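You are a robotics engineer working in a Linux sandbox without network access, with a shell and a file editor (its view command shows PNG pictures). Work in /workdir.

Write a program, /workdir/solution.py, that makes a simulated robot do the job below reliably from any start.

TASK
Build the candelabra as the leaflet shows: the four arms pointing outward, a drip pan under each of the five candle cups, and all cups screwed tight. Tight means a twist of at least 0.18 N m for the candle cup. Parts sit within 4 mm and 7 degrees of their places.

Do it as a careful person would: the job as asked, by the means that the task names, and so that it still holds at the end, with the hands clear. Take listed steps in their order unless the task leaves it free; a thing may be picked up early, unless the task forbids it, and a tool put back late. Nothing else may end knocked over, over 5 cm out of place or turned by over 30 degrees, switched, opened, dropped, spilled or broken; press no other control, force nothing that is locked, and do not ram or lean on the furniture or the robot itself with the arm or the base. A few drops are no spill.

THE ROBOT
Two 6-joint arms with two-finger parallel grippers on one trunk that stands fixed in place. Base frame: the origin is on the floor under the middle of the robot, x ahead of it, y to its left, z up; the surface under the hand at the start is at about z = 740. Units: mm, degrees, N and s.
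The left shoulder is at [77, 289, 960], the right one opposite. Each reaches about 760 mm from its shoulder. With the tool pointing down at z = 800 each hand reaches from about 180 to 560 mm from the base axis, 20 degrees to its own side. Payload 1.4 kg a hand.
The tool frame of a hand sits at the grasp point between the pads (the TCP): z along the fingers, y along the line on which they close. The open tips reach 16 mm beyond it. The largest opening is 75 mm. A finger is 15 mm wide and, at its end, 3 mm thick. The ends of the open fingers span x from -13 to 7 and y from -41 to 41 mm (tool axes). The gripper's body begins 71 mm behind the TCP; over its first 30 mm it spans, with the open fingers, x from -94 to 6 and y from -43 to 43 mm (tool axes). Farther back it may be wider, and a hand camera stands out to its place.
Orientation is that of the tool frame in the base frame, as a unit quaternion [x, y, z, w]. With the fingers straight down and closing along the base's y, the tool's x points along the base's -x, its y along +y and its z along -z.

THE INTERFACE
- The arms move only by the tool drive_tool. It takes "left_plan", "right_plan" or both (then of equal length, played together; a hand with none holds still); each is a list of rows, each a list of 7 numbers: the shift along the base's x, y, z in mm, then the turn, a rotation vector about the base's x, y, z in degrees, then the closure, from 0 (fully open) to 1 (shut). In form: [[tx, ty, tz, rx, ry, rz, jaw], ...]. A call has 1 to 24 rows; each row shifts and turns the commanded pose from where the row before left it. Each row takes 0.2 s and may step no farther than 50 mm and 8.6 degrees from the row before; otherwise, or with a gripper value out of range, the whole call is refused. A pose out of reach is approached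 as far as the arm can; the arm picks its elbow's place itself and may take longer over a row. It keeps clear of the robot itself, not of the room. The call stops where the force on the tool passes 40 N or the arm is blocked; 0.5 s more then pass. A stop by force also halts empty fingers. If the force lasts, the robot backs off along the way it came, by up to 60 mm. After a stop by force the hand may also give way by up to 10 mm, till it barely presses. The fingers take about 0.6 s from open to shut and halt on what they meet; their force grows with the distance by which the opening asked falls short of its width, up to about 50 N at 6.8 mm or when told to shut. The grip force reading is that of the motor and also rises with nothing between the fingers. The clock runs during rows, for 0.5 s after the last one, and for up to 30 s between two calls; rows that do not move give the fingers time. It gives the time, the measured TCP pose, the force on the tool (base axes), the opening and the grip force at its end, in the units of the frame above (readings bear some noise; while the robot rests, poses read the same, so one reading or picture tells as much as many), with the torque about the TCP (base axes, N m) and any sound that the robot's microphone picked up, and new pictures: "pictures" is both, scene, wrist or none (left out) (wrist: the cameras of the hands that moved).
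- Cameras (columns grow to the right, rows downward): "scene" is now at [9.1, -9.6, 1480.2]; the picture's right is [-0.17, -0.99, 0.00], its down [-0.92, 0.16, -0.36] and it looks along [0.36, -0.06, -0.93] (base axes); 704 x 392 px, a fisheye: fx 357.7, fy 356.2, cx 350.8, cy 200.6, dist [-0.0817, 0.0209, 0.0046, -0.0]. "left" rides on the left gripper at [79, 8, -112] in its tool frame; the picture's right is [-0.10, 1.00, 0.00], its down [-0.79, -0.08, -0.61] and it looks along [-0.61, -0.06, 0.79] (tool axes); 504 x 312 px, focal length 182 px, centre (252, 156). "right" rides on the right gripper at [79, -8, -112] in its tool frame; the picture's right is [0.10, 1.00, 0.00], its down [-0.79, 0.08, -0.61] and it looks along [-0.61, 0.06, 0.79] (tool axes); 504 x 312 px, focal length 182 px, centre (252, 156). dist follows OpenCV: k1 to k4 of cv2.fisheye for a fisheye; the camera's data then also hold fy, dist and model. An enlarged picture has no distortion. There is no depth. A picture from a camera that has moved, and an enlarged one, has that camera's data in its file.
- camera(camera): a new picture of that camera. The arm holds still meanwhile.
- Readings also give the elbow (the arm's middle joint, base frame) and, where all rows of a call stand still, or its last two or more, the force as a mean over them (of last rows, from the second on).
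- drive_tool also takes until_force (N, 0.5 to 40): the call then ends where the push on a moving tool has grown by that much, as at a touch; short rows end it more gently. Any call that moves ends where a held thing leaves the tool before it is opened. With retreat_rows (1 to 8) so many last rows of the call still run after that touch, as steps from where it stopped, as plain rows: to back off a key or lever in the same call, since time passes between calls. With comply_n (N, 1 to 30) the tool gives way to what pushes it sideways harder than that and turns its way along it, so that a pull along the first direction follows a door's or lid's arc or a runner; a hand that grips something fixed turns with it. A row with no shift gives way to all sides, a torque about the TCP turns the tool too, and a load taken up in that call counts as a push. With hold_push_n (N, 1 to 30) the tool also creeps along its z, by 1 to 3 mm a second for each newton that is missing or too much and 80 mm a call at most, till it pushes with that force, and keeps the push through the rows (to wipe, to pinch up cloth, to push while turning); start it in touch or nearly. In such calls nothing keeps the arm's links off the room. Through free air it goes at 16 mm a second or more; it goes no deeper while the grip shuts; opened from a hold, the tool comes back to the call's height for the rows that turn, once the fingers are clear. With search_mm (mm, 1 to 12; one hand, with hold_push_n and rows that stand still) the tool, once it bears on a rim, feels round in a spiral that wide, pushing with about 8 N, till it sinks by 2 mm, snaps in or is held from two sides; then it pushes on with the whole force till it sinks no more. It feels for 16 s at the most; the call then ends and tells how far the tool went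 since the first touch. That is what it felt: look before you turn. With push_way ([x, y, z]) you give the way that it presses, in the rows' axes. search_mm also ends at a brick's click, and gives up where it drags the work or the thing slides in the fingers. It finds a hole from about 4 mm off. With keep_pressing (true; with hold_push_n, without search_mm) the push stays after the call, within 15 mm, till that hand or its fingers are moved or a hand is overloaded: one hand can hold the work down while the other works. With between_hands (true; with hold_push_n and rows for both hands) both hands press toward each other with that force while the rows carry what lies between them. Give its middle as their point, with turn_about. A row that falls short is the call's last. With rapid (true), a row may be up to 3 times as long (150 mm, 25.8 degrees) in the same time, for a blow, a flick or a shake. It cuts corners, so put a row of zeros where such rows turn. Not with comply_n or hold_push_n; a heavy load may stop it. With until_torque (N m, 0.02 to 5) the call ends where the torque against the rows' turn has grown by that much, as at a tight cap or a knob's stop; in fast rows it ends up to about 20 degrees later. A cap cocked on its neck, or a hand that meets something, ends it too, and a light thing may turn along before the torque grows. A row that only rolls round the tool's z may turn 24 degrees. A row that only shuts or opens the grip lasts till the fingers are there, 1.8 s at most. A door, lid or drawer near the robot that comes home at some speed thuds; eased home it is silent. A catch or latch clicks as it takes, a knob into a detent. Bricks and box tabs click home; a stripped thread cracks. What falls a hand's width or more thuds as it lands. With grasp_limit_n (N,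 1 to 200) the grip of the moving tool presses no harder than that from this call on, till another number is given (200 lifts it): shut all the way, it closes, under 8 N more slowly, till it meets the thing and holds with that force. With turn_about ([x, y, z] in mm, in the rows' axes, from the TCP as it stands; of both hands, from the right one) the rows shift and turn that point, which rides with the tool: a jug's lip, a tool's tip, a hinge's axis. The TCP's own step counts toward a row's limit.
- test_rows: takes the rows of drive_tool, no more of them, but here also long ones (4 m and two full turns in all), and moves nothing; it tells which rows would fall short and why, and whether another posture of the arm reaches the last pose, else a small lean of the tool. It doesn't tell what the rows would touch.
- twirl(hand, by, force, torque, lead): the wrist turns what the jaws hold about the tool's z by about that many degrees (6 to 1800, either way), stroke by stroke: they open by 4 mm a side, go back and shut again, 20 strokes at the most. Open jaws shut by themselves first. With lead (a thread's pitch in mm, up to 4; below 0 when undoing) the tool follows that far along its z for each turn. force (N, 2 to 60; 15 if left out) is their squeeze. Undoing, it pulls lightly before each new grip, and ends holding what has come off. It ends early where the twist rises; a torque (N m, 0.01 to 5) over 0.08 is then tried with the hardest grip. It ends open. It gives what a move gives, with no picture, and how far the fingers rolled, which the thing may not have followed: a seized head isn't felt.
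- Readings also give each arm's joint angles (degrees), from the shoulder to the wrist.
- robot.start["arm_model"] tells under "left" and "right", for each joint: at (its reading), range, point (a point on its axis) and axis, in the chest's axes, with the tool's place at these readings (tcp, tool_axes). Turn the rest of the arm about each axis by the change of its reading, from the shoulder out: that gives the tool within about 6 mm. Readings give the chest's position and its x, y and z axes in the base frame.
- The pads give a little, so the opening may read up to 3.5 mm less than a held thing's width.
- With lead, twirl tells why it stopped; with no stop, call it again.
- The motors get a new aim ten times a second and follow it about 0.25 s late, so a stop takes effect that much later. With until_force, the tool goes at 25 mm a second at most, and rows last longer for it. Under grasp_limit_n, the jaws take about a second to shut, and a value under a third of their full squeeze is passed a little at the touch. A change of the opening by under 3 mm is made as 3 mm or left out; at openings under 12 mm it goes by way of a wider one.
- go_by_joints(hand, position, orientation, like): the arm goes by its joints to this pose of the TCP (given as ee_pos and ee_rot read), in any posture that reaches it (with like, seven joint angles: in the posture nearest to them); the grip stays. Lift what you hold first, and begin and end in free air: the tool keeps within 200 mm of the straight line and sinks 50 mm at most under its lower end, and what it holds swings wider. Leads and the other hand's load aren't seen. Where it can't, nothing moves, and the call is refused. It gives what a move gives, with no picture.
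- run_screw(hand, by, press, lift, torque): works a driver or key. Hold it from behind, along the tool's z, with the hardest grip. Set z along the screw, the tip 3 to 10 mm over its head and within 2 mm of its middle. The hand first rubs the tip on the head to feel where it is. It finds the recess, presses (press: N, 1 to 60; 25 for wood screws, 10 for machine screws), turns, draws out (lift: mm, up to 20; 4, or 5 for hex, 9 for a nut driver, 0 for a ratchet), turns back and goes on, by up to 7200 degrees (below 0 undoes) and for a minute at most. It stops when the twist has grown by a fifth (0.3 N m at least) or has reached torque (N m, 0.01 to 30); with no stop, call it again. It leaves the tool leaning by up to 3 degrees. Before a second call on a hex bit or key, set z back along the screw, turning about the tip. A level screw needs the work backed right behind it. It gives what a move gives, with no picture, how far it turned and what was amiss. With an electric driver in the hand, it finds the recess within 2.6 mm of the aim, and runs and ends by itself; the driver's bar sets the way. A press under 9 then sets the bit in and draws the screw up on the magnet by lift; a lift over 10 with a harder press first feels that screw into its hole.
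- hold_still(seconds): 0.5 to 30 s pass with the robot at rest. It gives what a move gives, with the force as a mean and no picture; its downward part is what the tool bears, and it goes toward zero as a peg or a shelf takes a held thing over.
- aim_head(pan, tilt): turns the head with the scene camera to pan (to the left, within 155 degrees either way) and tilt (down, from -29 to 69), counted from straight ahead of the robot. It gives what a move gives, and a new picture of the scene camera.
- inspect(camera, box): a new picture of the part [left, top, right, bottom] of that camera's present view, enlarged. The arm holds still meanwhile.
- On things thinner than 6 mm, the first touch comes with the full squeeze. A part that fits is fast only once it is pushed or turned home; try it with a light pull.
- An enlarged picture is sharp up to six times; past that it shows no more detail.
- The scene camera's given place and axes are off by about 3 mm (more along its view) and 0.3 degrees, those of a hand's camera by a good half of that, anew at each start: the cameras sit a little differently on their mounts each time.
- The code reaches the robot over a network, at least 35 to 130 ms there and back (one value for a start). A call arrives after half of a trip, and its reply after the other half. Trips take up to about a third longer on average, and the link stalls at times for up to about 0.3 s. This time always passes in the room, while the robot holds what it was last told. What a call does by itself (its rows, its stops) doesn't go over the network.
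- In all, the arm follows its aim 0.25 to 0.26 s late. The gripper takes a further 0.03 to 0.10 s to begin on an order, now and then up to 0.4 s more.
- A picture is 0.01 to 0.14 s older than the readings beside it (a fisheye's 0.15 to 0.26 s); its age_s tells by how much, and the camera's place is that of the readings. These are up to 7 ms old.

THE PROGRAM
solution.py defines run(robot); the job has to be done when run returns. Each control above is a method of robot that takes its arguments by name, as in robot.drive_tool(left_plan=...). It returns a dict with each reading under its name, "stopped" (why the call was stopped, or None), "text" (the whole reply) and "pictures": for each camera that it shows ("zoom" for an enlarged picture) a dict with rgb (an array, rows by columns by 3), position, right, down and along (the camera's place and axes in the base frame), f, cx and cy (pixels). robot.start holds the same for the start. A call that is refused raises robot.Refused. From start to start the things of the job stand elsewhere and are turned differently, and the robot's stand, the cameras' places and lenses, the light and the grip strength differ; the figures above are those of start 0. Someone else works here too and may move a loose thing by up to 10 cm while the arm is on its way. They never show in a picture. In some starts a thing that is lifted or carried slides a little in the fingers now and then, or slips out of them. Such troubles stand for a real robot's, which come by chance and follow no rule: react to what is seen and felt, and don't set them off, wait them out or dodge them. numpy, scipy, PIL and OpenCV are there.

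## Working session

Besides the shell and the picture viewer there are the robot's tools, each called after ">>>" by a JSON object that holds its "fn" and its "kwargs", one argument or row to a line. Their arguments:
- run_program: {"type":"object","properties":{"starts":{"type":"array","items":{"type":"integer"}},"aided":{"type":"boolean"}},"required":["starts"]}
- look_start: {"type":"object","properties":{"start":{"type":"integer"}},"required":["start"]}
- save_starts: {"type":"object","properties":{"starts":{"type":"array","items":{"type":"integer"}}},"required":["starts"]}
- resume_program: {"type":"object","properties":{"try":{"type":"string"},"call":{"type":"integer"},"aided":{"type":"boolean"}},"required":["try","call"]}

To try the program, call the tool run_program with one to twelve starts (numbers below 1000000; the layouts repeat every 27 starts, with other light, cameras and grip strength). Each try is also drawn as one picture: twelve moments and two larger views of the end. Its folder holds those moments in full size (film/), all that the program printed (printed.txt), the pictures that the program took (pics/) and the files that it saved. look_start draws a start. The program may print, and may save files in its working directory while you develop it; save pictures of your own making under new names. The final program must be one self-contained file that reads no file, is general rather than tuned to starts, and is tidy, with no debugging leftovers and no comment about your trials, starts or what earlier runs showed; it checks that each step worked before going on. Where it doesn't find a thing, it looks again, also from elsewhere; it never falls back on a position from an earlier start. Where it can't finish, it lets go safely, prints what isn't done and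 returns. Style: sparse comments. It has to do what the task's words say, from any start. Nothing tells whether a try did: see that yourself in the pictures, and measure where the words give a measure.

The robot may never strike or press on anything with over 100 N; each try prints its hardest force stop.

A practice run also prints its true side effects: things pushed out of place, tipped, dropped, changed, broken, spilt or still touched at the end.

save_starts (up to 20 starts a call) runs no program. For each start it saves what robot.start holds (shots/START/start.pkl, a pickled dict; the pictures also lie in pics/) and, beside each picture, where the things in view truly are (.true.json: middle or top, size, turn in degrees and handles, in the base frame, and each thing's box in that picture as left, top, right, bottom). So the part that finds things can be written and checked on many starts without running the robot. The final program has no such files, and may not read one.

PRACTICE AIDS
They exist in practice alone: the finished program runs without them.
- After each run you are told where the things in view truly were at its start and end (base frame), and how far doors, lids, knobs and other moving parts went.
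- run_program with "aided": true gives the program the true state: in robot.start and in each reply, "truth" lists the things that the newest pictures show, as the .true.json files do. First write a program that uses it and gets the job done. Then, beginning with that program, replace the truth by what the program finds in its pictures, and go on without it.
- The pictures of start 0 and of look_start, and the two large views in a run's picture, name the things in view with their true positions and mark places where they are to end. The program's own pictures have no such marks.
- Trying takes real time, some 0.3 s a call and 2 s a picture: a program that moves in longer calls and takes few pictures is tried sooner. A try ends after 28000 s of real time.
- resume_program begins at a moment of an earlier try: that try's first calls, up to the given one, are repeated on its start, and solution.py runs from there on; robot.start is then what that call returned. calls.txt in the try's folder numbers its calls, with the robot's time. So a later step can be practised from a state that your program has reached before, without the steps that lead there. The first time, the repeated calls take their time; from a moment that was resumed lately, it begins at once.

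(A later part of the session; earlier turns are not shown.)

```bash
cd /workdir/dev; cat bench.py
```

```text
AREA = np.array([(x, y, TABLE) for x in (180, 470, 800) for y in (-760, 0, 760)])
PLATFORM = np.mgrid[110:161:50, -415:416:18, 865:894:28].reshape(3, -1).T.astype(float)
HEIGHTS = TABLE + np.array([0, 90, 130, 180, 230, 270, 310, 350])
# Where an idle hand may watch from: bearing, distance and height from the site, and how far it points past it.
POSTS = [(100, 260, 245, 27), (70, 260, 245, 35), (105, 310, 295, 27), (70, 310, 295, 40), (125, 310, 295, 15)]
Route = namedtuple("Route", "lack readings poses gaps", defaults=[None] * 3)


class Failed(Exception):
    pass


def placed(things):
    return [(t.shape, t.pose) for t in things]


def walls(table):
    """Points over the table's far edge, and over its side edges up to the robot."""
    corners = cv2.boxPoints(cv2.minAreaRect(table[:, :2].astype(np.float32)))
    corners[np.argsort(corners[:, 0])[:2], 0] = 100
    edges = sorted(zip(corners, np.roll(corners, 1, 0)), key=lambda e: e[0][0] + e[1][0])[1:]
    return np.array([(*p, z) for a, b in edges for p in np.linspace(a, b, 36) for z in np.arange(TABLE, TABLE + 330, 35)])


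class Space:
    """Tells how far a hand and its load would be from the points and the table."""

    def __init__(self, hand, points):
        self.load = apply(hand.held.local, hand.held.shape.cloud) if hand.held else None
        self.points, self.tree = points, cKDTree(points)

    def gap(self, at, narrow, wide, most=26):
        least = clearance(at, self.points, narrow, wide, most)
        if self.load is None:
            return least
        load = apply(at, self.load)
        return min(least, load[:, 2].min() - TABLE, self.tree.query(load, distance_upper_bound=most)[0].min())


class Bench:
    """The robot and what it knows of the table."""

    def __init__(self, robot):
        self.robot, self.belief, self.things = robot, Belief(), []
        self.hands = [Hand(robot, self.belief, side) for side in ("left", "right")]
        self.head = Body(self.belief, None, camera_pose(robot.start["pictures"]["scene"]), spread(0, 0))
        self.scene = Camera(robot, self.belief, "scene", self.head, np.eye(4), spread([2.5, 2.5, 4], 0.3))
        self.table, self.leaflet, self.fixtures, self.site = None, None, PLATFORM, np.array([345, 0, TABLE])
        self.foot = None

    def other(self, hand):
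        return self.hands[hand is self.hands[0]]

    def loose(self, *kinds):
        return [t for t in self.things if not t.parent and t.kind in (kinds or GRIPS)]

    def inside(self, p):
        """How far a point is within the table's edge."""
        return cv2.pointPolygonTest(self.table[:, :2].astype(np.float32), (float(p[0]), float(p[1])), True)

    def blind(self, points, view):
        return np.any([h.covers(points, view.at[:3, 3], h.camera is view.camera) for h in self.hands], 0)

    def picture(self, camera, points, margin):
        view = camera.view(points, margin)
        view.blind = self.blind
        return view

    def relative(self, body, other, pivot):
        h = body.twist(pivot) - other.twist(pivot)
        return h, h @ self.belief.cov @ h.T

    def match(self, view, body, group, others=(), prior=None, least=0.5):
        """Lays a body's shapes over a picture; a good fit corrects it and the camera."""
        view.at, pivot = view.camera.pose, body.centre
        h, cov = self.relative(body, view.camera, pivot)
        prior = 1.5 * cov + spread(0.4, 0.4) if prior is None else prior
        fit = locate([view], group, pivot, prior, others)
        fit.good = fit.quality > least and fit.support > 4 and fit.x @ np.linalg.solve(prior, fit.x) < 30
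        if fit.good:
            sharp = np.linalg.inv(fit.cov)
            info = sharp - np.linalg.inv(prior)
            # Errors of the shape and of the edges do not average out, least of all in depth.
            trust = 1 / (1 + np.trace(info[:3, :3]) * (0.1 ** 2 + (0.3 / view.scale(pivot)) ** 2) / 2)
            depth = np.r_[pivot - view.at[:3, 3], 0, 0, 0] * 0.2 / max(shape.radius for shape, _ in group)
            damp = trust * np.linalg.inv(np.eye(6) + trust * info @ np.outer(depth, depth))
            self.belief.update(h, damp @ info, damp @ sharp @ fit.x)
        return fit

    def see(self, view, thing, prior=None, least=0.5):
        return self.match(view, thing, placed([thing]), placed(t for t in self.things if t is not thing), prior, least).good

    def work(self):
        return [t for t in self.things if t.built]

    def see_work(self, view):
        work = self.work()
        return self.match(view, self.foot, placed(work), placed(t for t in self.things if t not in work)).good

    def shake(self):
        """Allows for the work having been jogged."""
        self.foot.loosen(spread([0.6, 0.6, 0], [0, 0, 1.5]))
        for arm in (t for t in self.work() if t.kind == "arm"):
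            arm.sit(arm.parent, arm.local)

    def find_work(self, view):
        """Finds anew how the work is turned."""
        if any(t.kind == "arm" for t in self.work()):
            doubt, start = spread([4, 4, 0.5], [0.2, 0.2, 4]), self.foot.local
            turns = [pose(rz(turn), 0) for turn in range(-30, 31, 6)]
            groups = [[(shape, start @ turn @ inv(start) @ t) for shape, t in placed(self.work())] for turn in turns]
            fits = [locate([view], group, self.foot.centre, doubt, (), 1) for group in groups]
            fit, turn = max(zip(fits, turns), key=lambda pair: pair[0].quality)
            if fit.quality > 0.45:
                self.foot.put(None, aligned(fit.move @ start @ turn, UP), doubt)
                self.see_work(view)

    def look(self, camera, thing, margin=10):
        return self.see(self.picture(camera, thing.cloud, margin), thing)

    def better_pose(self, view, thing, tries):
        """Of the tries, each a pose and a doubt, one that fits the picture clearly better than the first."""
        shape, others = thing.shape, placed(t for t in self.things if t is not thing)
        view.at = view.camera.pose
        fits = [locate([view], [(shape, t)], apply(t, shape.middle), doubt, others, 1) for t, doubt in tries]
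        ranks = np.array([fit.quality * min(1, fit.support / 15) for fit in fits])
        best = np.argmax(ranks)
        return (fits[best].move @ tries[best][0], tries[best][1]) if ranks[best] > max(0.55, ranks[0] + 0.04) else None

    def rematch(self, view, thing):
        """Tries the other ways in which a loose thing may rest about its place."""
        by_rack = any(np.linalg.norm(rack.cloud - thing.centre, axis=1).min() < 35 for rack in self.loose("rack"))
        tries = [(pose(rz(turn), [*thing.centre[:2], z]) @ rest, doubt + spread([4, 4, 1], 0)) for kind, rest, doubt, turns in USUAL + ODD
                 if kind == thing.kind for turn in turns for z in (TABLE, TABLE + 18)[:1 + by_rack]]
        if better := self.better_pose(view, thing, [(thing.pose, PROPPED), *tries]):
            thing.put(None, *better)

    def calibrate(self, hand):
        """Finds how the hand's camera sits from its view of the fingers."""
        group = [(finger(s), hand.pose @ pose(np.eye(3), [0, s * hand.width / 2, 0])) for s in (1, -1)]
        view = hand.camera.view(np.vstack([apply(t, shape.cloud) for shape, t in group]), 2)
        self.match(view, hand, group, least=0.4)

    def furnish(self, table, leaflet):
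        self.table, self.leaflet, self.fixtures = table, leaflet, np.vstack([PLATFORM, leaflet, walls(table)])
        for hand in self.hands:
            hand.chain.wall = max(400, (hand.sign * table[:, 1]).max())

    def take_stock(self, view):
        """Checks the known things against a large picture, and adds or moves them to fit it."""
        finder = Finder(view)
        if self.table is None:
            self.furnish(*finder.furniture())
        finder.prepare(self.table, self.leaflet)
        self.find_work(view)
        unseen = [t for t in self.things if not t.parent and not self.see(view, t)]
        gone = [t for t in unseen if finder.gone(t.shape, t.pose)]
        found = finder.search([(t.kind, t.pose) for t in self.things if t not in unseen])
        racks = [s.pose for s in found if s.kind == "rack"] + [t.pose for t in self.loose("rack")]
        for kind, t, doubt, _ in sorted(found, key=lambda s: -s.rank):
            if kind == "arm" and any((np.abs(apply(inv(r) @ t, SHAPES[kind].cloud)[:, :2]) < [51, 81]).all(1).any() for r in racks):
                doubt = PROPPED
            vague = doubt + spread([30, 30, 0], 0)
            alike = [u for u in unseen if u.kind == kind]
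            if sum(u.kind == kind for u in self.things) < COUNTS[kind] and not any(np.linalg.norm(u.pose[:3, 3] - t[:3, 3]) < 30 for u in alike):
                thing = Thing(self.belief, kind, t, vague)
                self.things.append(thing)
            elif alike:
                thing = min(alike, key=lambda u: np.linalg.norm(u.pose[:3, 3] - t[:3, 3]) - 100 * (u in gone))
                unseen.remove(thing)
                thing.put(None, pose(thing.pose[:3, :3], t[:3, 3]) if thing.built else t, vague)
            else:
                continue
            if not self.see(view, thing, doubt, 0.35):
                thing.put(None, thing.local, doubt)
        self.things = [t for t in self.things if t.built or t not in unseen or t not in gone]

    def survey(self):
        for hand in sorted(self.hands, key=lambda h: np.linalg.norm(h.pose[:2, 3] - self.site[:2])):
            self.retire(hand, hand.home)
        self.head.local = camera_pose(self.robot.aim_head(pan=0, tilt=60)["pictures"]["scene"])
        self.take_stock(self.scene.panorama(AREA, 4))

    def retire(self, hand, post):
        if gap_between(hand.pose, post)[0] > 20:
            other = self.other(hand)
            points = np.vstack([self.obstacles(), other.bulk(other.pose)])
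            self.run_along(hand, self.route(hand, post, points, OPEN), OPEN)

    def park(self, hand, busy=(), focus=None):
        """Sends an idle hand to a post clear of the other hand's poses, with a view of the focus past the first of them."""
        def merit(post):
            score = 0.15 * (gap_between(hand.pose, post)[0] < 20) - np.linalg.norm(post[:3, 3] - self.site) / 700
            if focus is None:
                return score
            eye, back = (post @ hand.camera.local)[:3, 3], inv(busy[0])
            hidden = np.any([crossed(hand_planes(20, 45), apply(back, focus), apply(back, eye), 3),
                             *(t.hides(focus, eye) for t in self.work())], 0)
            sideways = abs(busy[0][:3, 1] @ (focus[0] - eye)) / np.linalg.norm(focus[0] - eye)
            return score + (1 - hidden.mean()) * (1 + sideways)

        clear = []
        for turn, away, height, past in POSTS:
            post = pose(tool_rot(hand.sign * (turn + past - 180), 47), self.site + rz(hand.sign * turn) @ [away, 0, height])
            if hand.chain.room(hand.joints_for(post)) > 5 and hand_gap(post, self.fixtures, 0, OPEN) > 5:
                points = hand.bulk(post)
                clear += [post] * all(hand_gap(at, points, 0, OPEN) > 5 for at in [self.other(hand).pose, *busy])
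        self.retire(hand, max(clear, key=merit, default=hand.home))

    def obstacles(self, skip=None):
        return np.vstack([self.fixtures, *(t.cloud for t in self.things if t is not skip)])

    def low_courses(self, hand, goal):
        """Joints to pass so that a load stays low, and rises only beside the site and well within the table's edge."""
        start, bend = hand.pose, min(SWAYING + 3, hand.joints_for(goal)[2])
        spots = [self.site + radius * way for radius in (135, 175, 215) for way in SPINS[::2, :3, 0]]
        spots.sort(key=lambda p: np.hypot(*(p - start[:3, 3])[:2]) + 2 * np.hypot(*(p - goal[:3, 3])[:2]) - 4 * min(self.inside(p), 240))
        low = start[2, 3] + 20
        for spot, top in itertools.product(spots, goal[2, 3] + np.array([4, 30, 65])):
            column = hand.joints_for(np.array([pose(goal[:3, :3], [*spot[:2], z]) for z in np.linspace(low, top, 4)]))
            if hand.chain.room(column).min() > 3 and column[:, 2].min() > bend:
                yield [*hand.lifted(start, low), *column, *hand.lifted(goal, top)[::-1]]

    def courses(self, hand, goal):
        """Joints to pass on the way to the goal, the lowest ways first."""
        ends = hand.pose, goal
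        if hand.held and goal[2, 3] > hand.pose[2, 3] + 60:
            yield from itertools.islice(self.low_courses(hand, goal), 30)
        outward = [rz(bearing(t[:3, 3] - self.site - 30 * t[:3, 2]))[:, 0] for t in ends]
        for (inward, aside), height in itertools.product([(0, 0), (0.12, 0), (0, 45), (0.25, 0)], HEIGHTS):
            up, down = (hand.lifted(t, height, inward, aside * out) for t, out in zip(ends, outward))
            yield [*up, *down[::-1]]

    def route(self, hand, goal, points, opening):
        """The lowest clear way to the goal, or else the one that lacks the least room."""
        if not hand.reaches(goal):
            raise Failed("a pose was out of reach")
        end = hand.chain.solve(hand.reading_for(goal))
        start, space, best = hand.pose, Space(hand, points), Route(np.inf)
        widths = sorted([hand.width, opening or hand.width])
        first, last = space.gap(start, hand.width, hand.width), space.gap(goal, *widths)
        for course in self.courses(hand, goal):
            stops = [hand.q, *course, end]
            way = [q for a, b in zip(stops, stops[1:])
                   for q in np.linspace(a, b, int(np.linalg.norm((b - a) / [4.5, 4.5, 5, 8, 8, 8])) + 2)[1:]]
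            readings, poses, gaps, lack = [hand.chain.forward(q)[0] for q in way], [], [first], 0
            for i, (q, reading) in enumerate(zip(way, readings)):
                at = shifted(hand.error_basis(q) @ hand.error, reading[:3, 3]) @ reading
                wanted = min(25, first - 3 + 0.15 * gap_between(at, start)[0], last - 3 + 0.15 * gap_between(at, goal)[0])
                poses.append(at)
                gaps.append(space.gap(at, *(widths if i >= len(way) // 3 else [hand.width] * 2)))
                lack = max(lack, wanted - gaps[-1])
                if lack >= best.lack:
                    break
            best = min(best, Route(lack, readings, poses, np.array(gaps)), key=lambda route: route.lack)
            if lack <= 2:
                break
        return best

    def run_along(self, hand, route, opening):
        """Follows a route, the slower the less room there is."""
        pace = np.interp(ndimage.minimum_filter1d(route.gaps, 4)[1:], [8, 25], [0.2, 1])
        if hand.follow(route.readings, 45 * pace, 8.4 * pace, opening):
            raise Failed("a move was stopped")

    def travel(self, hand, goal, opening=None, onward=()):
        """Goes to the goal, with the other hand clear of the way and of the poses that follow."""
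        hand.goal = goal
        route = self.route(hand, goal, self.obstacles(hand.held), opening)
        if route.lack > 10 and route.gaps.min() < 5:
            raise Failed("no way was clear")
        self.park(self.other(hand), [*route.poses, *onward])
        self.run_along(hand, route, opening)
        if not hand.settle(goal, 3, 1.5):
            raise Failed("a hand did not get to its place")

    def plan(self, thing, goals):
        """For each goal the cheapest grasp that serves both here and there."""
        best, families, others = [Plan(np.inf)] * len(goals), grasps(thing), self.obstacles(thing)
        every = np.vstack([others, thing.cloud])
        every = every[np.linalg.norm(every - thing.centre, axis=1) < 420]
        for hand in sorted(self.hands, key=lambda h: -h.sign * thing.centre[1]):
            for cost, tools, width in families:
                start = cheapest(hand, approach(tools), cost, every, width, False, max(plan.cost for plan in best))
                for k, goal in enumerate(goals if start.opening else ()):
                    end = cheapest(hand, goal.ways @ inv(thing.pose) @ tools[0], start.cost + goal.costs, others, width, True, best[k].cost)
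                    if end.opening:
                        best[k] = Plan(end.cost, hand, tools[start.index], width, start.opening, end.index)
        return best

    def ending(self, hand, goal):
        """The best way to the goal for what the hand holds: the thing's last pose, and the opening to let go with."""
        end = cheapest(hand, goal.ways @ inv(hand.held.local), goal.costs, self.obstacles(hand.held), hand.grasped, True, spare=0.1)
        if not end.opening:
            raise Failed(f"the {hand.held.kind} was badly held")
        return goal.ways[end.index, 0], end.opening

    def jog(self, thing, doubt):
        """Allows for a thing having moved; a held one stays midway between the pads."""
        thing.loosen(doubt)
        for hand in (h for h in self.hands if h.held is thing):
            pinch, across = apply(thing.pose, hand.pinch), np.r_[hand.pose[:3, 1], 0, 0, 0]
            info = np.outer(across, across) / 0.15 ** 2
            self.belief.update(self.relative(thing, hand, pinch)[0], info, info[:, :3] @ (hand.pose[:3, 3] - pinch))

    def holds(self, hand):
        """Finds anew how the thing sits in the fingers."""
        thing = hand.held
        for camera in (hand.camera, self.other(hand).camera, self.scene)[:3 * (hand.width > hand.grasped / 2)]:
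            view = self.picture(camera, thing.cloud, 12)
            self.jog(thing, spread(0.7, 1.5))
            if self.see(view, thing, least=0.7):
                return True
            pinch, across = apply(thing.pose, hand.pinch), hand.pose[:3, 1]
            slides = [shifted(np.r_[0, 0, 0, np.radians(turn) * across], pinch) @ thing.pose for turn in range(-32, 33, 8)]
            if better := self.better_pose(view, thing, [(thing.pose, spread(1, 1.5)), *((t, spread(3, 4)) for t in slides)]):
                thing.put(hand, inv(hand.pose) @ better[0], spread(2, 3))
            if self.see(view, thing):
                return True
        return False

    def check_hold(self, hand):
        if not self.holds(hand):
            raise Failed(f"the {hand.held.kind} slipped")

    def sight_loose(self, hand, thing):
        """Finds a thing and its neighbours from above it."""
        view = self.picture(hand.camera, thing.cloud, 35)
        if thing.pose[2, 2] < 0.9 or not self.see(view, thing):
            thing.loosen(spread([6, 6, 0], [0, 0, 8]))
            if not thing.built:
                self.rematch(view, thing)
            if not self.see(view, thing):
                raise Failed(f"the {thing.kind} was not in its place")
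        for near in self.things:
            if near is not thing and not near.parent and np.linalg.norm(near.centre - thing.centre) < 50 + near.shape.radius:
                self.see(view, near)

    def take(self, thing, plan):
        """Shuts the fingers on a thing, guided by the hand's camera."""
        hand, then = plan.hand, thing.pose

        def grasp():
            now = thing.pose
            if thing.shape.round:
                now = aligned(pose(then[:3, :3], now[:3, 3]), now[:3, 2])
            tool = now @ inv(then) @ plan.tool
            if gap_between(tool, plan.tool)[1] > 25 or np.isinf(effort(hand, tool[None, None], 0)):
                raise Failed(f"the {thing.kind} was turned")
            if hand_gap(tool, self.obstacles(thing), plan.opening, plan.opening) < -0.5:
                raise Failed(f"something was too near the {thing.kind}")
            return tool

        self.travel(hand, standoff(plan.tool), plan.opening, [plan.tool])
        self.sight_loose(hand, thing)
        stopped = hand.move(standoff(grasp(), 45), standoff(grasp(), 18))
        if not self.look(hand.camera, thing, 12):
            self.sight_loose(hand, thing)
        if stopped or hand.move(standoff(grasp(), 14), grasp(), mm=6) or not hand.settle(grasp(), 1.2, 1):
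            raise Failed(f"the hand met something by the {thing.kind}")
        local, hand.found = inv(hand.pose) @ thing.pose, thing.pose[:3, :3]
        hand.pinch = apply(inv(thing.pose) @ grasp(), 8 * UP)
        hand.grip(0, grasp_limit_n=200)
        if not -4.5 < hand.width - plan.width < 3:
            hand.grip(plan.opening)
            raise Failed(f"the fingers missed the {thing.kind}")
        thing.put(hand, local, spread([1.2, 1, 1.2], [1.5, 3, 1.5]))
        hand.held, hand.grasped = thing, plan.width

    def pick(self, thing, plan):
        self.take(thing, plan)
        plan.hand.move(raised(plan.hand.pose, 14), standoff(plan.hand.pose))
        self.check_hold(plan.hand)

    def release(self, hand, opening, rise):
        hand.held = None
        hand.grip(opening)
        hand.move(raised(hand.pose, rise), mm=16)

    def stand(self, hand, opening):
        """Lets go of a thing that rests on the table, and checks that it stays."""
        thing = hand.held
        local = moved(levelled(thing.shape, thing.pose[:3, :3]), [*thing.centre[:2], TABLE])
        thing.put(None, local, ON_TABLE if local[2, 2] > 0.9 else LYING)
        self.release(hand, opening, 50)
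        if not self.look(hand.camera, thing, 20):
            raise Failed(f"the {thing.kind} did not stay where it was put")

    def put_down(self, hand, goal):
        """Sets the held thing on the table; by touch alone if it has turned in the fingers."""
        spot, opening = self.ending(hand, goal)
        self.travel(hand, raised(spot, 55) @ inv(hand.held.local))
        if self.holds(hand):
            hand.settle(raised(spot, 6) @ inv(hand.held.local), 1.5, 0.5)
        hand.tare()
        hand.lower(raised(hand.pose, TABLE - 6 - hand.held.cloud[:, 2].min()))
        self.stand(hand, opening)
```

```bash
cd /workdir/dev; sed -n 1,280p job.py
```

```text
# How much room the building needs round the foot's axis while a part of each kind is still to be fetched.
ELBOW_ROOM = {"stem": 80, "bead": 80, "hub": 80, "arm": 95, "neck": 120, "pan": 120, "cup": 120, "rack": 70}
NUDGES = 1.8 * np.array([0 * X, 0 * X, X, -X, Y, -Y])
PITCH, TIGHT, BRACE = 1.0, 0.21, 3.5
AWKWARD, ATTEMPTS, SHOVE = 30, 7, 70
SHUT = np.zeros(7)


def undone(rows):
    """Rows that let go of a cup and turn back."""
    return [np.r_[np.zeros(6), 41], *(-row for row in rows[::-1]), np.zeros(6)]


@contextmanager
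def supposed(thing, local):
    kept, thing.local = thing.local, local
    yield
    thing.local = kept


class Job(Bench):
    def __init__(self, robot):
        super().__init__(robot)
        self.seats = []

    def persist(self, step, *arguments):
        """Repeats a step, taking stock anew after each trouble."""
        for attempt in itertools.count():
            try:
                if attempt:
                    self.recover()
                return step(*arguments)
            except (Failed, self.robot.Refused):
                if attempt == ATTEMPTS:
                    raise
                for hand in self.hands:
                    hand.spurned.append(hand.goal)
                    hand.goal = np.eye(4)

    def empty(self, hand):
        """Sets down what the hand still holds, the way up that it was found."""
        thing = hand.held
        if thing and thing.built:
            self.stand(hand, 30)
        elif thing and hand.width > hand.grasped / 2:
            hand.move(raised(hand.pose, 20))
            self.put_down(hand, self.free_spots(thing, hand.found))
        elif thing:
            hand.held = None
            self.things.remove(thing)

    def recover(self):
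        for hand in self.hands:
            self.empty(hand)
        for seat in self.seats:
            if seat.done:
                seat.take(seat.thing, 0)
        self.survey()

    def find(self, kind):
        """The loose parts of a kind; looks again, also from the hands, if there are none."""
        for hand in [None, *self.hands]:
            if self.loose(kind):
                break
            if hand:
                self.park(hand)
                view = hand.camera.panorama(AREA, 3)
                view.blind = self.blind
                self.take_stock(view)
            else:
                self.survey()
        if not self.loose(kind):
            raise Failed(f"no {kind} was found")
        return self.loose(kind)

    def begin(self):
        self.foot = self.find("foot")[0]
        self.foot.built = True
        self.site = min((np.array([x, y, TABLE]) for x in range(300, 600, 15) for y in range(-105, 106, 15)), key=self.site_cost)
        for hand in self.hands:
            self.park(hand)
            if not self.look(hand.camera, self.foot, 70):
                raise Failed("the foot was not in its place")
            for thing in sorted(self.loose(), key=lambda t: np.linalg.norm(t.centre - self.site - [60, 0, 0]))[:6]:
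                self.look(hand.camera, thing, 25)

    def intrudes(self, points, kind, site):
        """Which points are in the way of the foot going to the site, or of the building there."""
        start, p = self.foot.pose[:2, 3] - site[:2], points[:, :2] - site[:2]
        along = np.clip(p @ start / (start @ start + 1e-6), 0, 1)[:, None] * start
        ahead = p @ start < start @ start
        return (np.linalg.norm(p, axis=1) < ELBOW_ROOM[kind]) | ahead & (np.linalg.norm(p - along, axis=1) < 70)

    def in_the_way(self, site):
        return [t for t in self.loose(*ELBOW_ROOM) if self.intrudes(t.cloud, t.kind, site).any()]

    def site_cost(self, site):
        """Weighs the reach to the far cups against the parts that would have to be moved."""
        reach = max(np.linalg.norm(site[:2] + [54, 54 * h.sign] - h.chain.point[0, :2]) for h in self.hands)
        moves = sum({"rack": 100, "arm": 3}.get(t.kind, 1.2) for t in self.in_the_way(site))
        cramped = max(0, 200 - np.linalg.norm(self.fixtures - site - 100 * UP, axis=1).min()) / 10
        brink = max(0, 68 - self.inside(site)) + max(0, 130 - self.inside(site)) / 35
        return moves + cramped + brink + (max(0, reach - 420) / 32) ** 2 + abs(site[1]) / 80

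    def stretch(self, points):
        """How far the points are from where a hand works best."""
        reach = np.min([np.linalg.norm(points[..., :2] - h.chain.point[0, :2], axis=-1) for h in self.hands], 0)
        return np.maximum(np.abs(reach - 350) - 60, 0)

    def free_spots(self, thing, r, away=None):
        """A goal of places, well away from everything else, for the thing to rest that way up."""
        grid = np.mgrid[230:660:20, -520:521:20, TABLE:TABLE + 1].reshape(3, -1).T
        rest = levelled(thing.shape, r)
        radius = np.linalg.norm(apply(rest, thing.shape.cloud)[:, :2], axis=1).max()
        free = cKDTree(self.obstacles(thing)[:, :2]).query(grid[:, :2])[0] - radius
        inside = np.array([self.inside(p) for p in grid]) - radius
        fine = (free > 22) & (inside > 25)
        for shift in radius * SPINS[::6, :3, 0]:
            fine &= ~self.intrudes(grid + 1.3 * shift, "pan", self.site)
        if away:
            fine &= np.linalg.norm(grid - away.centre, axis=1) > 190
        costs = 150 / np.clip([free, inside], 1, 70).min(0) + self.stretch(grid) / 25 + np.linalg.norm(grid - thing.centre, axis=1) / 150
        best = []
        for i in np.flatnonzero(fine)[np.argsort(costs[fine])]:
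            if len(best) < 24 and all(np.linalg.norm(grid[i] - grid[k]) > 50 for k in best):
                best.append(i)
        if not best:
            raise Failed("the table had no free spot")
        ways = [[moved(spin @ rest, grid[i] + h * UP) for h in (0, 25, 55)] for i in best for spin in SPINS]
        return Goal(np.array(ways), np.repeat(costs[best], len(SPINS)))

    def clear_away(self, things, away=None):
        """Moves the first of the things that can be taken to a free spot."""
        for thing in things:
            goal = self.free_spots(thing, thing.pose[:3, :3], away)
            plan = self.plan(thing, [goal])[0]
            if plan.hand:
                self.pick(thing, plan)
                self.put_down(plan.hand, goal)
                return True
        return False

    def pushes(self, thing):
        """Ways to push a thing to where it has more room: a cost, where the fingertips start, and their stroke."""
        cloud, tree, found = thing.cloud - thing.centre * [1, 1, 0], cKDTree(self.obstacles(thing)[:, :2]), []
        tall = cloud[:, 2].max() - TABLE
        gap = min(tree.query(thing.cloud[:, :2])[0].min(), 8) - 2
        for way, side in SPINS[::3, :3, :2].transpose(0, 2, 1):
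            gaps = [tree.query((thing.cloud + s * way)[:, :2])[0].min() for s in np.linspace(0, SHOVE, 8)]
            end = thing.centre + SHOVE * way
            if min(gaps) > gap and self.inside(end) > thing.shape.radius + 15:
                cost = (self.stretch(end) - min(gaps[-1], 80) + max(0, 170 - np.linalg.norm(end - self.site))) / 5
                for offset in (0, -0.4 * thing.shape.radius, 0.4 * thing.shape.radius):
                    back = 12 + tall - (cloud[np.abs(cloud @ side - offset) < 16] @ way).min()
                    found.append((cost + abs(offset) / 4, thing.centre + offset * side - back * way, (SHOVE + 8 + tall) * way))
        return sorted(found, key=lambda push: push[0])

    def shove(self, thing):
        """Pushes a thing along the table with the fingertips."""
        tips = np.array([pose(tool_rot(heading, lean), 0) for heading in TURNS[::2] for lean in (0, 15, 30, 45)])
        tips[:, :3, 3] = [[0, 0, TABLE + 3 - hand_corners(t, 0)[:, 2].min()] - 15 * t[:3, 2] * [1, 1, 0] for t in tips]
        best, others, centre = Plan(np.inf), self.obstacles(thing), thing.centre
        for (cost, start, stroke), hand in itertools.product(self.pushes(thing), self.hands):
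            down = approach(moved(tips, start * [1, 1, 0]))
            ways = np.concatenate([down[:, ::-1], moved(down[:, :1], stroke / 2), moved(down, stroke)], 1)
            choice = cheapest(hand, ways, np.full(len(ways), cost), others, 0, False, best.cost)
            if choice.opening:
                best = Plan(choice.cost, hand, ways[choice.index], opening=choice.opening)
        if best.hand:
            self.travel(best.hand, best.tool[0], best.opening, best.tool)
            self.sight_loose(best.hand, thing)
            way = moved(best.tool, (thing.centre - centre) * [1, 1, 0])
            best.hand.move(*way[1:4], mm=8)
            best.hand.settle(way[3], 1.5)
            best.hand.move(way[5], mm=5, until_force=12)
            best.hand.move(standoff(best.hand.pose))
            thing.put(None, moved(thing.pose, way[5, :3, 3] - way[3, :3, 3]), LYING)
            self.survey()
        return best.hand

    def make_room(self, thing):
        """Moves a neighbour away from a thing that cannot be taken, or else pushes the thing itself."""
        near = sorted((t for t in self.loose() if t is not thing and not t.built), key=lambda t: np.linalg.norm(t.centre - thing.centre))
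        near = [t for t in near if np.linalg.norm(t.centre - thing.centre) < 150]
        fallen = thing.pose[2, 2] < 0.9
        if not (fallen and self.shove(thing) or self.clear_away(near, thing) or not fallen and self.shove(thing)):
            raise Failed(f"the {thing.kind} could not be taken")

    def bring_foot(self):
        """Clears the site and slides the foot there by its rod."""
        foot = self.foot
        while things := [t for t in self.in_the_way(self.site) if t.kind != "rack"]:
            if not self.clear_away(things):
                self.make_room(things[0])
        if np.linalg.norm(foot.pose[:3, 3] - self.site) > 18:
            ways = [[pose(rz(turn) @ foot.pose[:3, :3], self.site + h * UP) for h in (0, 50)] for turn in TURNS]
            goal = Goal(np.array(ways), np.abs(wrapped(TURNS)) / 30)
            plan = self.plan(foot, [goal])[0]
            if not plan.hand:
                raise Failed("the foot could not be reached")
            hand = plan.hand
            self.take(foot, plan)
            start, end = hand.pose, self.ending(hand, goal)[0]
            turn = wrapped(bearing(end[:3, 0]) - bearing(foot.pose[:3, 0]))
            way = [moved(swung(start, foot.pose, s * turn), s * (self.site - foot.pose[:3, 3]) * [1, 1, 0] + 5 * UP)
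                   for s in np.linspace(0, 1, 8)]
            hand.tare()
            hand.move(*way, raised(way[-1], -5), mm=8)
            hand.relax()
            self.stand(hand, 30)
            if np.linalg.norm(foot.pose[:3, 3] - self.site) > 25:
                raise Failed("the foot did not get to the site")
        self.site = foot.pose[:3, 3].copy()

    def stopovers(self, thing, r, goal, bound):
        """Free spots for a thing that way up, weighed by how well it could go on from there to the goal."""
        spots, others = self.free_spots(thing, r), self.obstacles(thing)
        onward, first = np.full(len(spots.costs), np.inf), spots.ways[0, 0]
        with supposed(thing, first):
            families = grasps(thing)
        for hand, (cost, tools, width) in itertools.product(self.hands, families):
            grip = inv(first) @ tools[0]
            end = cheapest(hand, goal.ways @ grip, cost + goal.costs, others, width, True, bound)
            if end.opening:
                onward = np.minimum(onward, end.cost + effort(hand, approach(spots.ways[:, 0] @ grip)))
        if thing.shape.round and first[2, 2] > 0.9:
            onward = onward.reshape(-1, len(SPINS)).min(1).repeat(len(SPINS))
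        return spots.ways[np.isfinite(onward)], (spots.costs + onward)[np.isfinite(onward)]

    def relay(self, thing, goal, ups, bound):
        """Sets a thing down, one of these ways up, so that it can be taken for the goal at less than that cost."""
        ways, costs = map(np.concatenate, zip(*(self.stopovers(thing, r, goal, bound) for r in ups)))
        for _ in range(12):
            plan = self.plan(thing, [Goal(ways, costs)])[0] if len(ways) else Plan(np.inf)
            if not plan.hand:
                break
            spot = ways[plan.index, 0]
            mm, deg = np.array([gap_between(way[0], spot) for way in ways]).T
            with supposed(thing, spot):
                onward = self.plan(thing, [goal])[0].cost
            if onward < bound:
                self.pick(thing, plan)
                self.put_down(plan.hand, Goal(ways[(mm < 25) & (deg < 15)], costs[(mm < 25) & (deg < 15)]))
                return True
            ways, costs = ways[mm > 45], costs[mm > 45]
        return False

    def prepare(self, thing, goal, cost):
        """Moves a thing to where it is easier to take for the goal; a fallen one may first have to be stood up."""
        up, r = np.eye(3), thing.pose[:3, :3]
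        if self.relay(thing, goal, [up] if r[2, 2] > 0.9 else [up, r], min(AWKWARD, cost - 5)):
            return True
        side = r if r[2, 2] > -0.8 else resting(thing.kind, [0, 1, 0])[:3, :3]
        return r[2, 2] < 0.9 and cost > 1.5 * AWKWARD and self.relay(thing, self.free_spots(thing, up), [side], 2 * AWKWARD)

    def choose(self, seats):
        """The part, seat and grasp to go on with, so that the other seats stay easy to fill."""
        for _ in range(7):
            things, goals = self.find(seats[0].kind), [seat.goal() for seat in seats]
            plans = [self.plan(thing, goals) for thing in things]
            costs = np.array([[plan.cost for plan in row] for row in plans])
            i, k = min(zip(*linear_sum_assignment(np.minimum(costs, 60))), key=lambda pair: costs[pair])
            if costs[i, k] < AWKWARD or not self.prepare(things[i], goals[k], costs[i, k]):
                if plans[i][k].hand:
                    return things[i], seats[k], plans[i][k]
                self.make_room(things[i])
        raise Failed(f"no grasp served for a {seats[0].kind}")

    def sight(self, camera, seat, thing=None):
        """Looks at a seat, and in the same picture at a thing by it."""
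        view = self.picture(camera, np.vstack([seat.mouth, seat.mouth - 25 * UP, *([thing.cloud] if thing else [])]), 25)
        near = [t for t in self.work() if t is not thing and np.linalg.norm(t.cloud - seat.mouth, axis=1).min() < 22]
        seen = not thing or self.see(view, thing, least=0.56)
        return any([self.see(view, t, least=0.56) for t in sorted(near, key=lambda t: -t.centre[2])]) and seen

    def measure(self, hand, seat, thing, doubt):
        """Where a thing is by its seat, as seen from two sides; None if it is not seen."""
        self.jog(thing, doubt)
```

```bash
cd /workdir/dev; sed -n 281,530p job.py; cat dj.py
```

```text
        seen = [self.sight(h.camera, seat, thing) for h in (hand, self.other(hand))]
        if not all(seen):
            seen.append(self.sight(self.scene, seat, thing))
        return seat.offset(thing) if any(seen) else None

    def watch(self, hand, seat, busy):
        """Posts the other hand where it sees the seat, and finds the work with both."""
        focus = np.vstack([seat.mouth + 12 * SPINS[::4, :3, 0] + z * UP for z in (-12, 4, 14)])
        self.park(self.other(hand), busy, focus)
        self.shake()
        points = np.vstack([t.cloud for t in self.work()])
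        if not any([self.see_work(self.picture(h.camera, points, 12)) for h in (self.other(hand), hand)]):
            raise Failed("the foot was not in its place")

    def join(self, seat, thing):
        """Takes in that the seat goes along with a thing that is on it."""
        self.shake()
        thing.loosen(spread(0.5, 0.5))
        point = thing.pose[:3, 3]
        info = np.diag([6.0, 6, 0, 0, 0, 0])
        error = np.r_[apply(seat.pose, seat.offset(thing)[1] * UP) - point, 0, 0, 0]
        self.belief.update(self.relative(thing, seat.parent, point)[0], info, info @ error)

    def insert(self, hand, seat):
        """Brings the held part onto its seat, or as far down the rod as the hand can go."""
        thing = hand.held
        end, opening = self.ending(hand, seat.goal())
        drop, tool = (inv(seat.pose) @ end)[2, 3], end @ inv(thing.local)

        def aim(height, nudge=0):
            t = seat.pose
            r = aligned(tool @ thing.local, t[:3, 2])[:3, :3] if thing.shape.round else t[:3, :3]
            return pose(r, apply(t, height * UP) + nudge) @ inv(thing.local)

        space = Space(hand, self.obstacles(thing))
        lookouts = [aim(seat.entry + up, out * seat.pose[:3, 0]) for up in (30, 45, 60, 75) for out in (0, 14)]
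        lookouts = [t for t in lookouts if hand.reaches(raised(t, 6))] or [aim(seat.entry + 20)]
        self.travel(hand, max(lookouts, key=lambda t: space.gap(t, hand.width, hand.width, 17)), None, [tool])
        self.check_hold(hand)
        turns = (0, 25, 50) if seat.kind == "cup" else (0,)
        self.watch(hand, seat, [aim(seat.entry + 7), *(swung(tool, end, -turn) for turn in turns)])
        self.sight(hand.camera, seat)
        hand.move(aim(seat.entry + 25), aim(seat.entry + 7))
        for nudge in NUDGES:
            hand.settle(aim(seat.entry + 7), 1.5)
            self.check_hold(hand)
            if not self.measure(hand, seat, thing, spread(0.3, 0.5)):
                continue
            hand.move(aim(seat.entry + 3, nudge))
            hand.tare()
            hand.lower(aim(max(seat.entry - 6.5, seat.rest - 0.2), nudge), circles=(2, 2.8, 3.6))
            self.shake()
            offset = self.measure(hand, seat, thing, spread(1, 2))
            if hand.width < hand.grasped / 2:
                return opening
            if offset and offset[0] < (2.2 if seat.rest else 4.5) and offset[1] < max(seat.entry - 4, seat.rest + 1.3):
                hand.lower(raised(hand.pose, (drop if drop > 1 else seat.rest - 3) - offset[1]), 6 if seat.kind == "arm" else 3.5)
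                self.join(seat, thing)
                return opening
            hand.relax()
            hand.move(raised(hand.pose, seat.entry + 14 - seat.offset(thing)[1]))
            self.shake()
        raise Failed(f"the {thing.kind} would not go on")

    def seated(self, hand, seat, low, high):
        """Whether the seat's thing is seen on it, between these heights."""
        self.shake()
        offset = self.measure(hand, seat, seat.thing, spread([0.5, 0.5, 3], 1.5))
        fine = offset and offset[0] < 2.5 and low < offset[1] < high and offset[2] < 7
        seat.take(seat.thing, np.clip(offset[1], 0, seat.rest) if fine else seat.rest)
        return fine

    def mount(self, seats):
        """Puts a part on one of the seats, lets go and checks that it is there."""
        thing, seat, plan = self.choose(seats)
        hand = plan.hand
        self.pick(thing, plan)
        opening = self.insert(hand, seat)
        if seat.kind == "cup":
            hand.move(*(raised(swung(hand.pose, seat.pose, -deg), -0.5) for deg in range(10, 51, 10)), deg=10, rapid=True)
        rise = np.clip(seat.entry + 30 - seat.offset(thing)[1], 32, 110)
        seat.take(thing, seat.rest)
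        self.release(hand, opening, rise)
        if not self.seated(hand, seat, -3, seat.rest + 2.5):
            raise Failed(f"the {thing.kind} was not seen on its seat")
        return seat

    def confirm(self, seat):
        """Looks again, from all sides, at a part that should be on its seat, and forgets it if it is not."""
        for hand in self.hands:
            self.park(hand)
        self.watch(self.hands[0], seat, [self.hands[0].pose])
        self.sight(self.scene, seat, seat.thing)
        if not self.seated(self.hands[0], seat, -3, seat.rest + 3):
            self.things.remove(seat.thing)
            seat.thing = None
            raise Failed(f"a {seat.kind} was not on its seat")

    def stroke(self, cup):
        """The hand and the tool poses for the longest clear turn of a cup."""
        best, points = (-np.inf, None, None), self.obstacles(cup)
        for hand, lean in itertools.product(self.hands, range(10, 41, 5)):
            first = grasp_pose(apply(cup.pose, 25 * UP), 12, aligned(np.eye(4), cup.pose[:3, 2])[:3, 1], lean)
            tools = np.array([swung(first, cup.pose, -turn) for turn in TURNS])
            fine = (hand.chain.room(hand.joints_for(tools)) > 3) & (hand.chain.room(hand.joints_for(standoff(tools, 40))) > -3)
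            fine[fine] = [clearance(t, points, 29, 42) > 3 for t in tools[fine]]
            for i in np.flatnonzero(fine):
                span = 10 * (np.argmin(np.r_[np.roll(fine, -i)[:18], False]) - 1)
                score = span - 1.5 * lean - 20 * (gap_between(hand.pose, cup.pose)[0] > 150)
                if span >= 40 and score > best[0]:
                    best = score, hand, [swung(tools[i], cup.pose, -turn) for turn in np.linspace(0, span, span // 24 + 2)]
        if not best[1]:
            raise Failed("no hand could turn a cup")
        return best[1:]

    def screw(self, seat):
        """Turns a cup down stroke by stroke and tightens it."""
        cup = seat.thing
        hand, tools = self.stroke(cup)
        centre, middle, readings = cup.centre, len(tools) // 2, []
        self.travel(hand, standoff(tools[middle], 40), 42, tools)
        self.watch(hand, seat, [tools[middle], *tools])
        if not self.measure(hand, seat, cup, spread([0, 0, 1.5], 0)):
            raise Failed("a cup was not in its place")
        hand.move(*(moved(t, cup.centre - centre) for t in tools[middle:-1]), deg=8)
        for tool in tools[::-1]:
            hand.move(moved(tool, cup.centre - centre), deg=8)
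            self.look(hand.camera, cup)
            readings.insert(0, hand.reading_for(moved(tool, cup.centre - centre)))
        hand.follow(readings[:1], 8, 4)
        rows = [row_between(a, b) for a, b in zip(readings, readings[1:])]
        # The twist on an outer cup would swing its arm round, so the hand braces against that.
        brace = np.r_[BRACE * seat.parent.pose[:3, 1] * (seat.parent.kind == "arm"), 0, 0, 0]
        tight = self.drive(hand, rows, seat.offset(cup)[1], brace)
        hand.move(*(pose(t[:3, :3], hand.pose[:3, 3] + t[:3, 3] - tools[0][:3, 3]) for t in tools[1:middle + 1]), deg=8)
        hand.move(standoff(hand.pose, 45))
        seat.take(cup, 0)
        if not self.seated(hand, seat, -2.5, 1.8) or not tight:
            raise Failed("a cup was not tight")
        if seat.parent.kind == "arm":
            self.straighten(hand, cup, moved(tools[middle], -centre))

    def skew(self, hand, arm):
        """By how many degrees an arm is seen turned against the others."""
        arms = [t for t in self.work() if t.kind == "arm"]
        self.shake()
        for camera in (self.other(hand).camera, hand.camera):
            view = self.picture(camera, np.vstack([t.cloud for t in arms]), 30)
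            for thing in self.work():
                self.see(view, thing, least=0.6)
        return np.median([wrapped(4 * (bearing(arm.pose[:3, 0]) - bearing(t.pose[:3, 0]))) / 4 for t in arms if t is not arm])

    def straighten(self, hand, cup, tool):
        """Swings an arm that gave way to the twist back in its socket, holding its cup too lightly to turn it."""
        arm = cup.parent
        for _ in range(3):
            skew = self.skew(hand, arm)
            if abs(skew) < 2.7:
                break
            if hand.move(standoff(moved(tool, cup.centre), 25), moved(tool, cup.centre), mm=8):
                raise Failed("the hand met something by a cup")
            hand.grip(0, grasp_limit_n=10)
            hand.move(swung(hand.pose, arm.pose, -skew - 2.5 * np.sign(skew)), mm=1.5)
            self.release(hand, 42, 40)

    def drive(self, hand, rows, height, brace):
        """Works the stroke from its start till the cup is tight; ends there, open."""
        span, back, squeeze = abs(np.sum(rows, 0)[5]), [], 40
        sink = np.r_[0, 0, -PITCH * span / 360, 0, 0, 0]
        for turned_by in np.arange(span, 360 * (height + 3) / PITCH + span, span):
            if hand.play([*back, SHUT, rows[0] + sink, *rows[1:]], rapid=True, grasp_limit_n=24):
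                raise Failed("a stroke was stopped")
            back, left = undone(rows), height - PITCH * turned_by / 360
            if left < 1.2 and hand.torque[2] > 0.1 or left < -1:
                hand.play([*back, SHUT], rapid=True, grasp_limit_n=squeeze)
                twist = self.tighten(hand, rows, brace, 5 if squeeze < 50 else 8)
                if twist > TIGHT + 0.05 * (squeeze < 50):
                    return True
                back, squeeze = [], 60 if twist > 0.1 else squeeze
        hand.play(back, rapid=True)
        return False

    def tighten(self, hand, rows, brace, most):
        """Turns the gripped cup in small steps, and tells by how much the twist passed that of the free hand."""
        steps, loaded, free = [row / 4 for row in rows for _ in range(4)], [0, 0], []
        steps[0] = steps[0] + brace
        while len(loaded) < min(most + 2, len(steps)) and sorted(loaded)[-2] < TIGHT + 0.09:
            hand.play([steps[len(loaded) - 2]])
            loaded.append(hand.torque[2])
        hand.grip(41)
        for step in steps[len(loaded) - 2:len(loaded)]:
            hand.play([step])
            free.append(hand.torque[2])
        hand.play(undone(steps[:len(loaded)])[1:], rapid=True)
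        self.record = loaded, free
        return sorted(loaded)[-2] - np.mean(free)

    def advance(self, seats):
        """Finishes one more of the seats."""
        begun = [seat for seat in seats if seat.thing and not seat.done]
        if begun:
            self.confirm(begun[0])
        seat = begun[0] if begun else self.mount([seat for seat in seats if not seat.done])
        if seat.kind == "cup":
            self.screw(seat)
        seat.done = True

    def fill(self, kind, places):
        """Fills seats, each given by its parent, its pose there and its entry."""
        seats = [Seat(kind, *place) for place in places]
        self.seats += seats
        for _ in seats:
            self.persist(self.advance, seats)
        return [seat.thing for seat in seats]

    def thread(self, kind, height):
        return self.fill(kind, [(self.foot, raised(np.eye(4), height), ROD - height)])[0]

    def build(self):
        for hand in self.hands:
            self.calibrate(hand)
        self.persist(self.begin)
        self.persist(self.bring_foot)
        self.thread("stem", 34)
        self.thread("bead", 79)
        hub = self.thread("hub", 97)
        arms = self.fill("arm", [(hub, spin @ pose(np.eye(3), [SOCKET, 0, 2]), 24) for spin in SPINS[::9]])
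        self.thread("neck", 130.4)
        self.thread("pan", 166.4)
        self.thread("cup", 171.1)
        for kind, height in (("pan", 40), ("cup", 44.7)):
            self.fill(kind, [(arm, pose(np.eye(3), [STUD, 0, height]), 52 - height) for arm in arms])


def run(robot):
    job = Job(robot)
    try:
        job.build()
    except (Failed, robot.Refused) as error:
        built = [t.kind for t in job.things if t.built]
        missing = ", ".join(f"{n - built.count(kind)} {kind}" for kind, n in COUNTS.items() if kind in GRIPS and built.count(kind) < n)
        print(f"Not done: {error}. Not mounted: {missing or 'nothing'}.")
    for hand in job.hands:
        try:
            job.empty(hand)
            job.park(hand)
        except (Failed, robot.Refused) as error:
            print(f"The {hand.side} hand is not parked: {error}.")
import traceback
DBG=open('dbg.txt','w'); _print=builtins.print
def print(*a): _print(*a,file=DBG,flush=True)
_Job=Job
class Cap(Exception): pass
class Job(_Job):
    def say(s,*a): print('%d t%.0f'%(s.robot.n,s.robot.clock),*a)
    def match(s,view,body,group,others=(),prior=None,least=.5):
        f=_Job.match(s,view,body,group,others,prior,least)
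        print('     m',s.robot.n,view.camera.name,getattr(body,'kind','fingers')+'+'*(len(group)>1),'q%.2f n%.0f'%(f.quality,f.support),f.x[:3],np.degrees(f.x[3:]),'' if f.good else 'BAD')
        if s.robot.n>s.robot.left:
            view.im=draw(view,[(a,f.move@b) for a,b in group] if not f.good else [(a,body.pose@inv(group[0][1])@b) for a,b in group] if len(group)==1 else [(a,f.move@b) for a,b in group],others,getattr(view,'im',None),col=(0,0,255) if f.good else (255,0,255)) if not f.good or len(group)>1 else (setattr(view,'at',view.camera.pose) or draw(view,[(body.shape,body.pose)],others,getattr(view,'im',None)))
            cv2.imwrite('v%04d.jpg'%s.robot.n,view.im,[1,85])
        return f
    def persist(s,step,*a):
        def f(*a):
            if len(s.notes)>11 or s.robot.n>2100 or time.time()-T0>6500: raise Cap()
            try: return step(*a)
            except (Failed,s.robot.Refused) as e: s.say('TROUBLE',str(e)[:200],[f.name for f in traceback.extract_tb(e.__traceback__)][1:]); s.notes.append('%d %s'%(s.robot.n,str(e)[:40])); raise
        return _Job.persist(s,f,*a)
    notes=[]
    def recover(s):
        try: _Job.recover(s)
        except Failed as e: s.say('TROUBLE in recover',e,[f.name for f in traceback.extract_tb(e.__traceback__)][1:]); raise
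    def take_stock(s,v):
        _Job.take_stock(s,v); s.say('stock',[(t.kind,*t.centre.round().astype(int).tolist(),round(float(t.pose[2,2]),2)) for t in s.things if not t.parent])
    def begin(s): _Job.begin(s); s.say('site',s.site,[h.error[:6].round(1) for h in s.hands])
    def take(s,t,p):
        s.say('TAKE',t.kind,t.centre.round(),'%.2f'%t.pose[2,2],p.hand.side,'lean %.0f head %.0f cost %.1f open %.0f'%(np.degrees(np.arccos(-p.tool[2,2])),bearing(p.tool[:3,1])-90,p.cost,p.opening))
        try: _Job.take(s,t,p)
        finally: s.say('  width',p.hand.width,p.width,p.hand.force)
    def rematch(s,v,t):
        a=t.pose; _Job.rematch(s,v,t); s.say('  rematch',t.kind,gap_between(a,t.pose))
    def travel(s,h,g,*a):
        print('     travel',h.side,g[:3,3].round()); _Job.travel(s,h,g,*a)
    def retire(s,h,p):
        if gap_between(h.pose,p)[0]>20: print('     post',h.side,(p[:3,3]-s.site).round())
        _Job.retire(s,h,p)
    def shove(s,t):
        s.say('SHOVE',t.kind,t.centre.round(),'%.2f'%t.pose[2,2]); return _Job.shove(s,t)
    def better_pose(s,v,t,tries):
        b=_Job.better_pose(s,v,t,tries); print('     better',t.kind,gap_between(b[0],t.pose) if b else None); return b
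    def confirm(s,seat): s.say('CONFIRM',seat.kind); _Job.confirm(s,seat)
    def put_down(s,h,g): s.say('PUT',h.held.kind); _Job.put_down(s,h,g)
    def measure(s,h,seat,t,d):
        o=_Job.measure(s,h,seat,t,d); c=s.relative(t,seat.parent,t.pose[:3,3])[1]
        s.say('  measure',np.array(o) if o else None,seat.pose[:3,:3]@(inv(seat.pose)@t.pose)[:3,3],'sd',np.sqrt(np.diag(c)[:3]),'F',h.force,'w',h.width); return o
    def insert(s,h,seat):
        s.say('INSERT',seat.kind,seat.pose[:3,3].round()); h.seat=seat
        try: return _Job.insert(s,h,seat)
        finally: s.say('  inserted',np.array(seat.offset(h.held)),h.force); h.seat=None
    def stroke(s,c):
        h,T=_Job.stroke(s,c); s.say('SCREW',h.side,'lean %.0f span %.0f'%(np.degrees(np.arccos(-T[0][2,2])),gap_between(T[0],T[1])[1]*(len(T)-1))); return h,T
    def skew(s,h,a):
        k=_Job.skew(s,h,a); T=s.robot.last.get('truth') or []; hub=[t['yaw'] for t in T if 'hub' in t['name']]
        s.say('  SKEW %.1f'%k,['%.1f%s'%(bearing(t.pose[:3,0]),'*'*(t is a)) for t in s.work() if t.kind=='arm'],'true',hub,[t['yaw'] for t in T if 'scrolled' in t['name']]); return k
    def drive(s,h,rows,height,brace):
        r=_Job.drive(s,h,rows,height,brace); s.say('  drive',r,'h %.1f'%height,*map(np.array,s.record)); return r
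_play=Hand.play
def play(s,rows,**k):
    if len(rows)==17 and not k and getattr(s,'seat',None): print('     CIRCLE')
    r=_play(s,rows,**k); seat=getattr(s,'seat',None)
    print('     p',s.robot.n,s.side[0],len(rows),s.pose[:3,3].round(1),'st',s.strain.round(1),'F',s.force,'T',s.torque[2],'w',s.width,'el %.0f'%s.q[2],*(['off',seat.pose[:3,:3]@(inv(seat.pose)@s.held.pose)[:3,3]] if seat and s.held else []))
    return r
Hand.play=play
_run=run
def run(robot):
    robot=Rec(robot)
    try: _run(robot)
    except Cap: print('CAP'); _print('CAP')
    except Exception: print(traceback.format_exc()); _print('CRASH')
    finally:
        dump(); _print('calls',robot.n,'clock %.0f'%robot.clock,len(Job.notes),'troubles')
```

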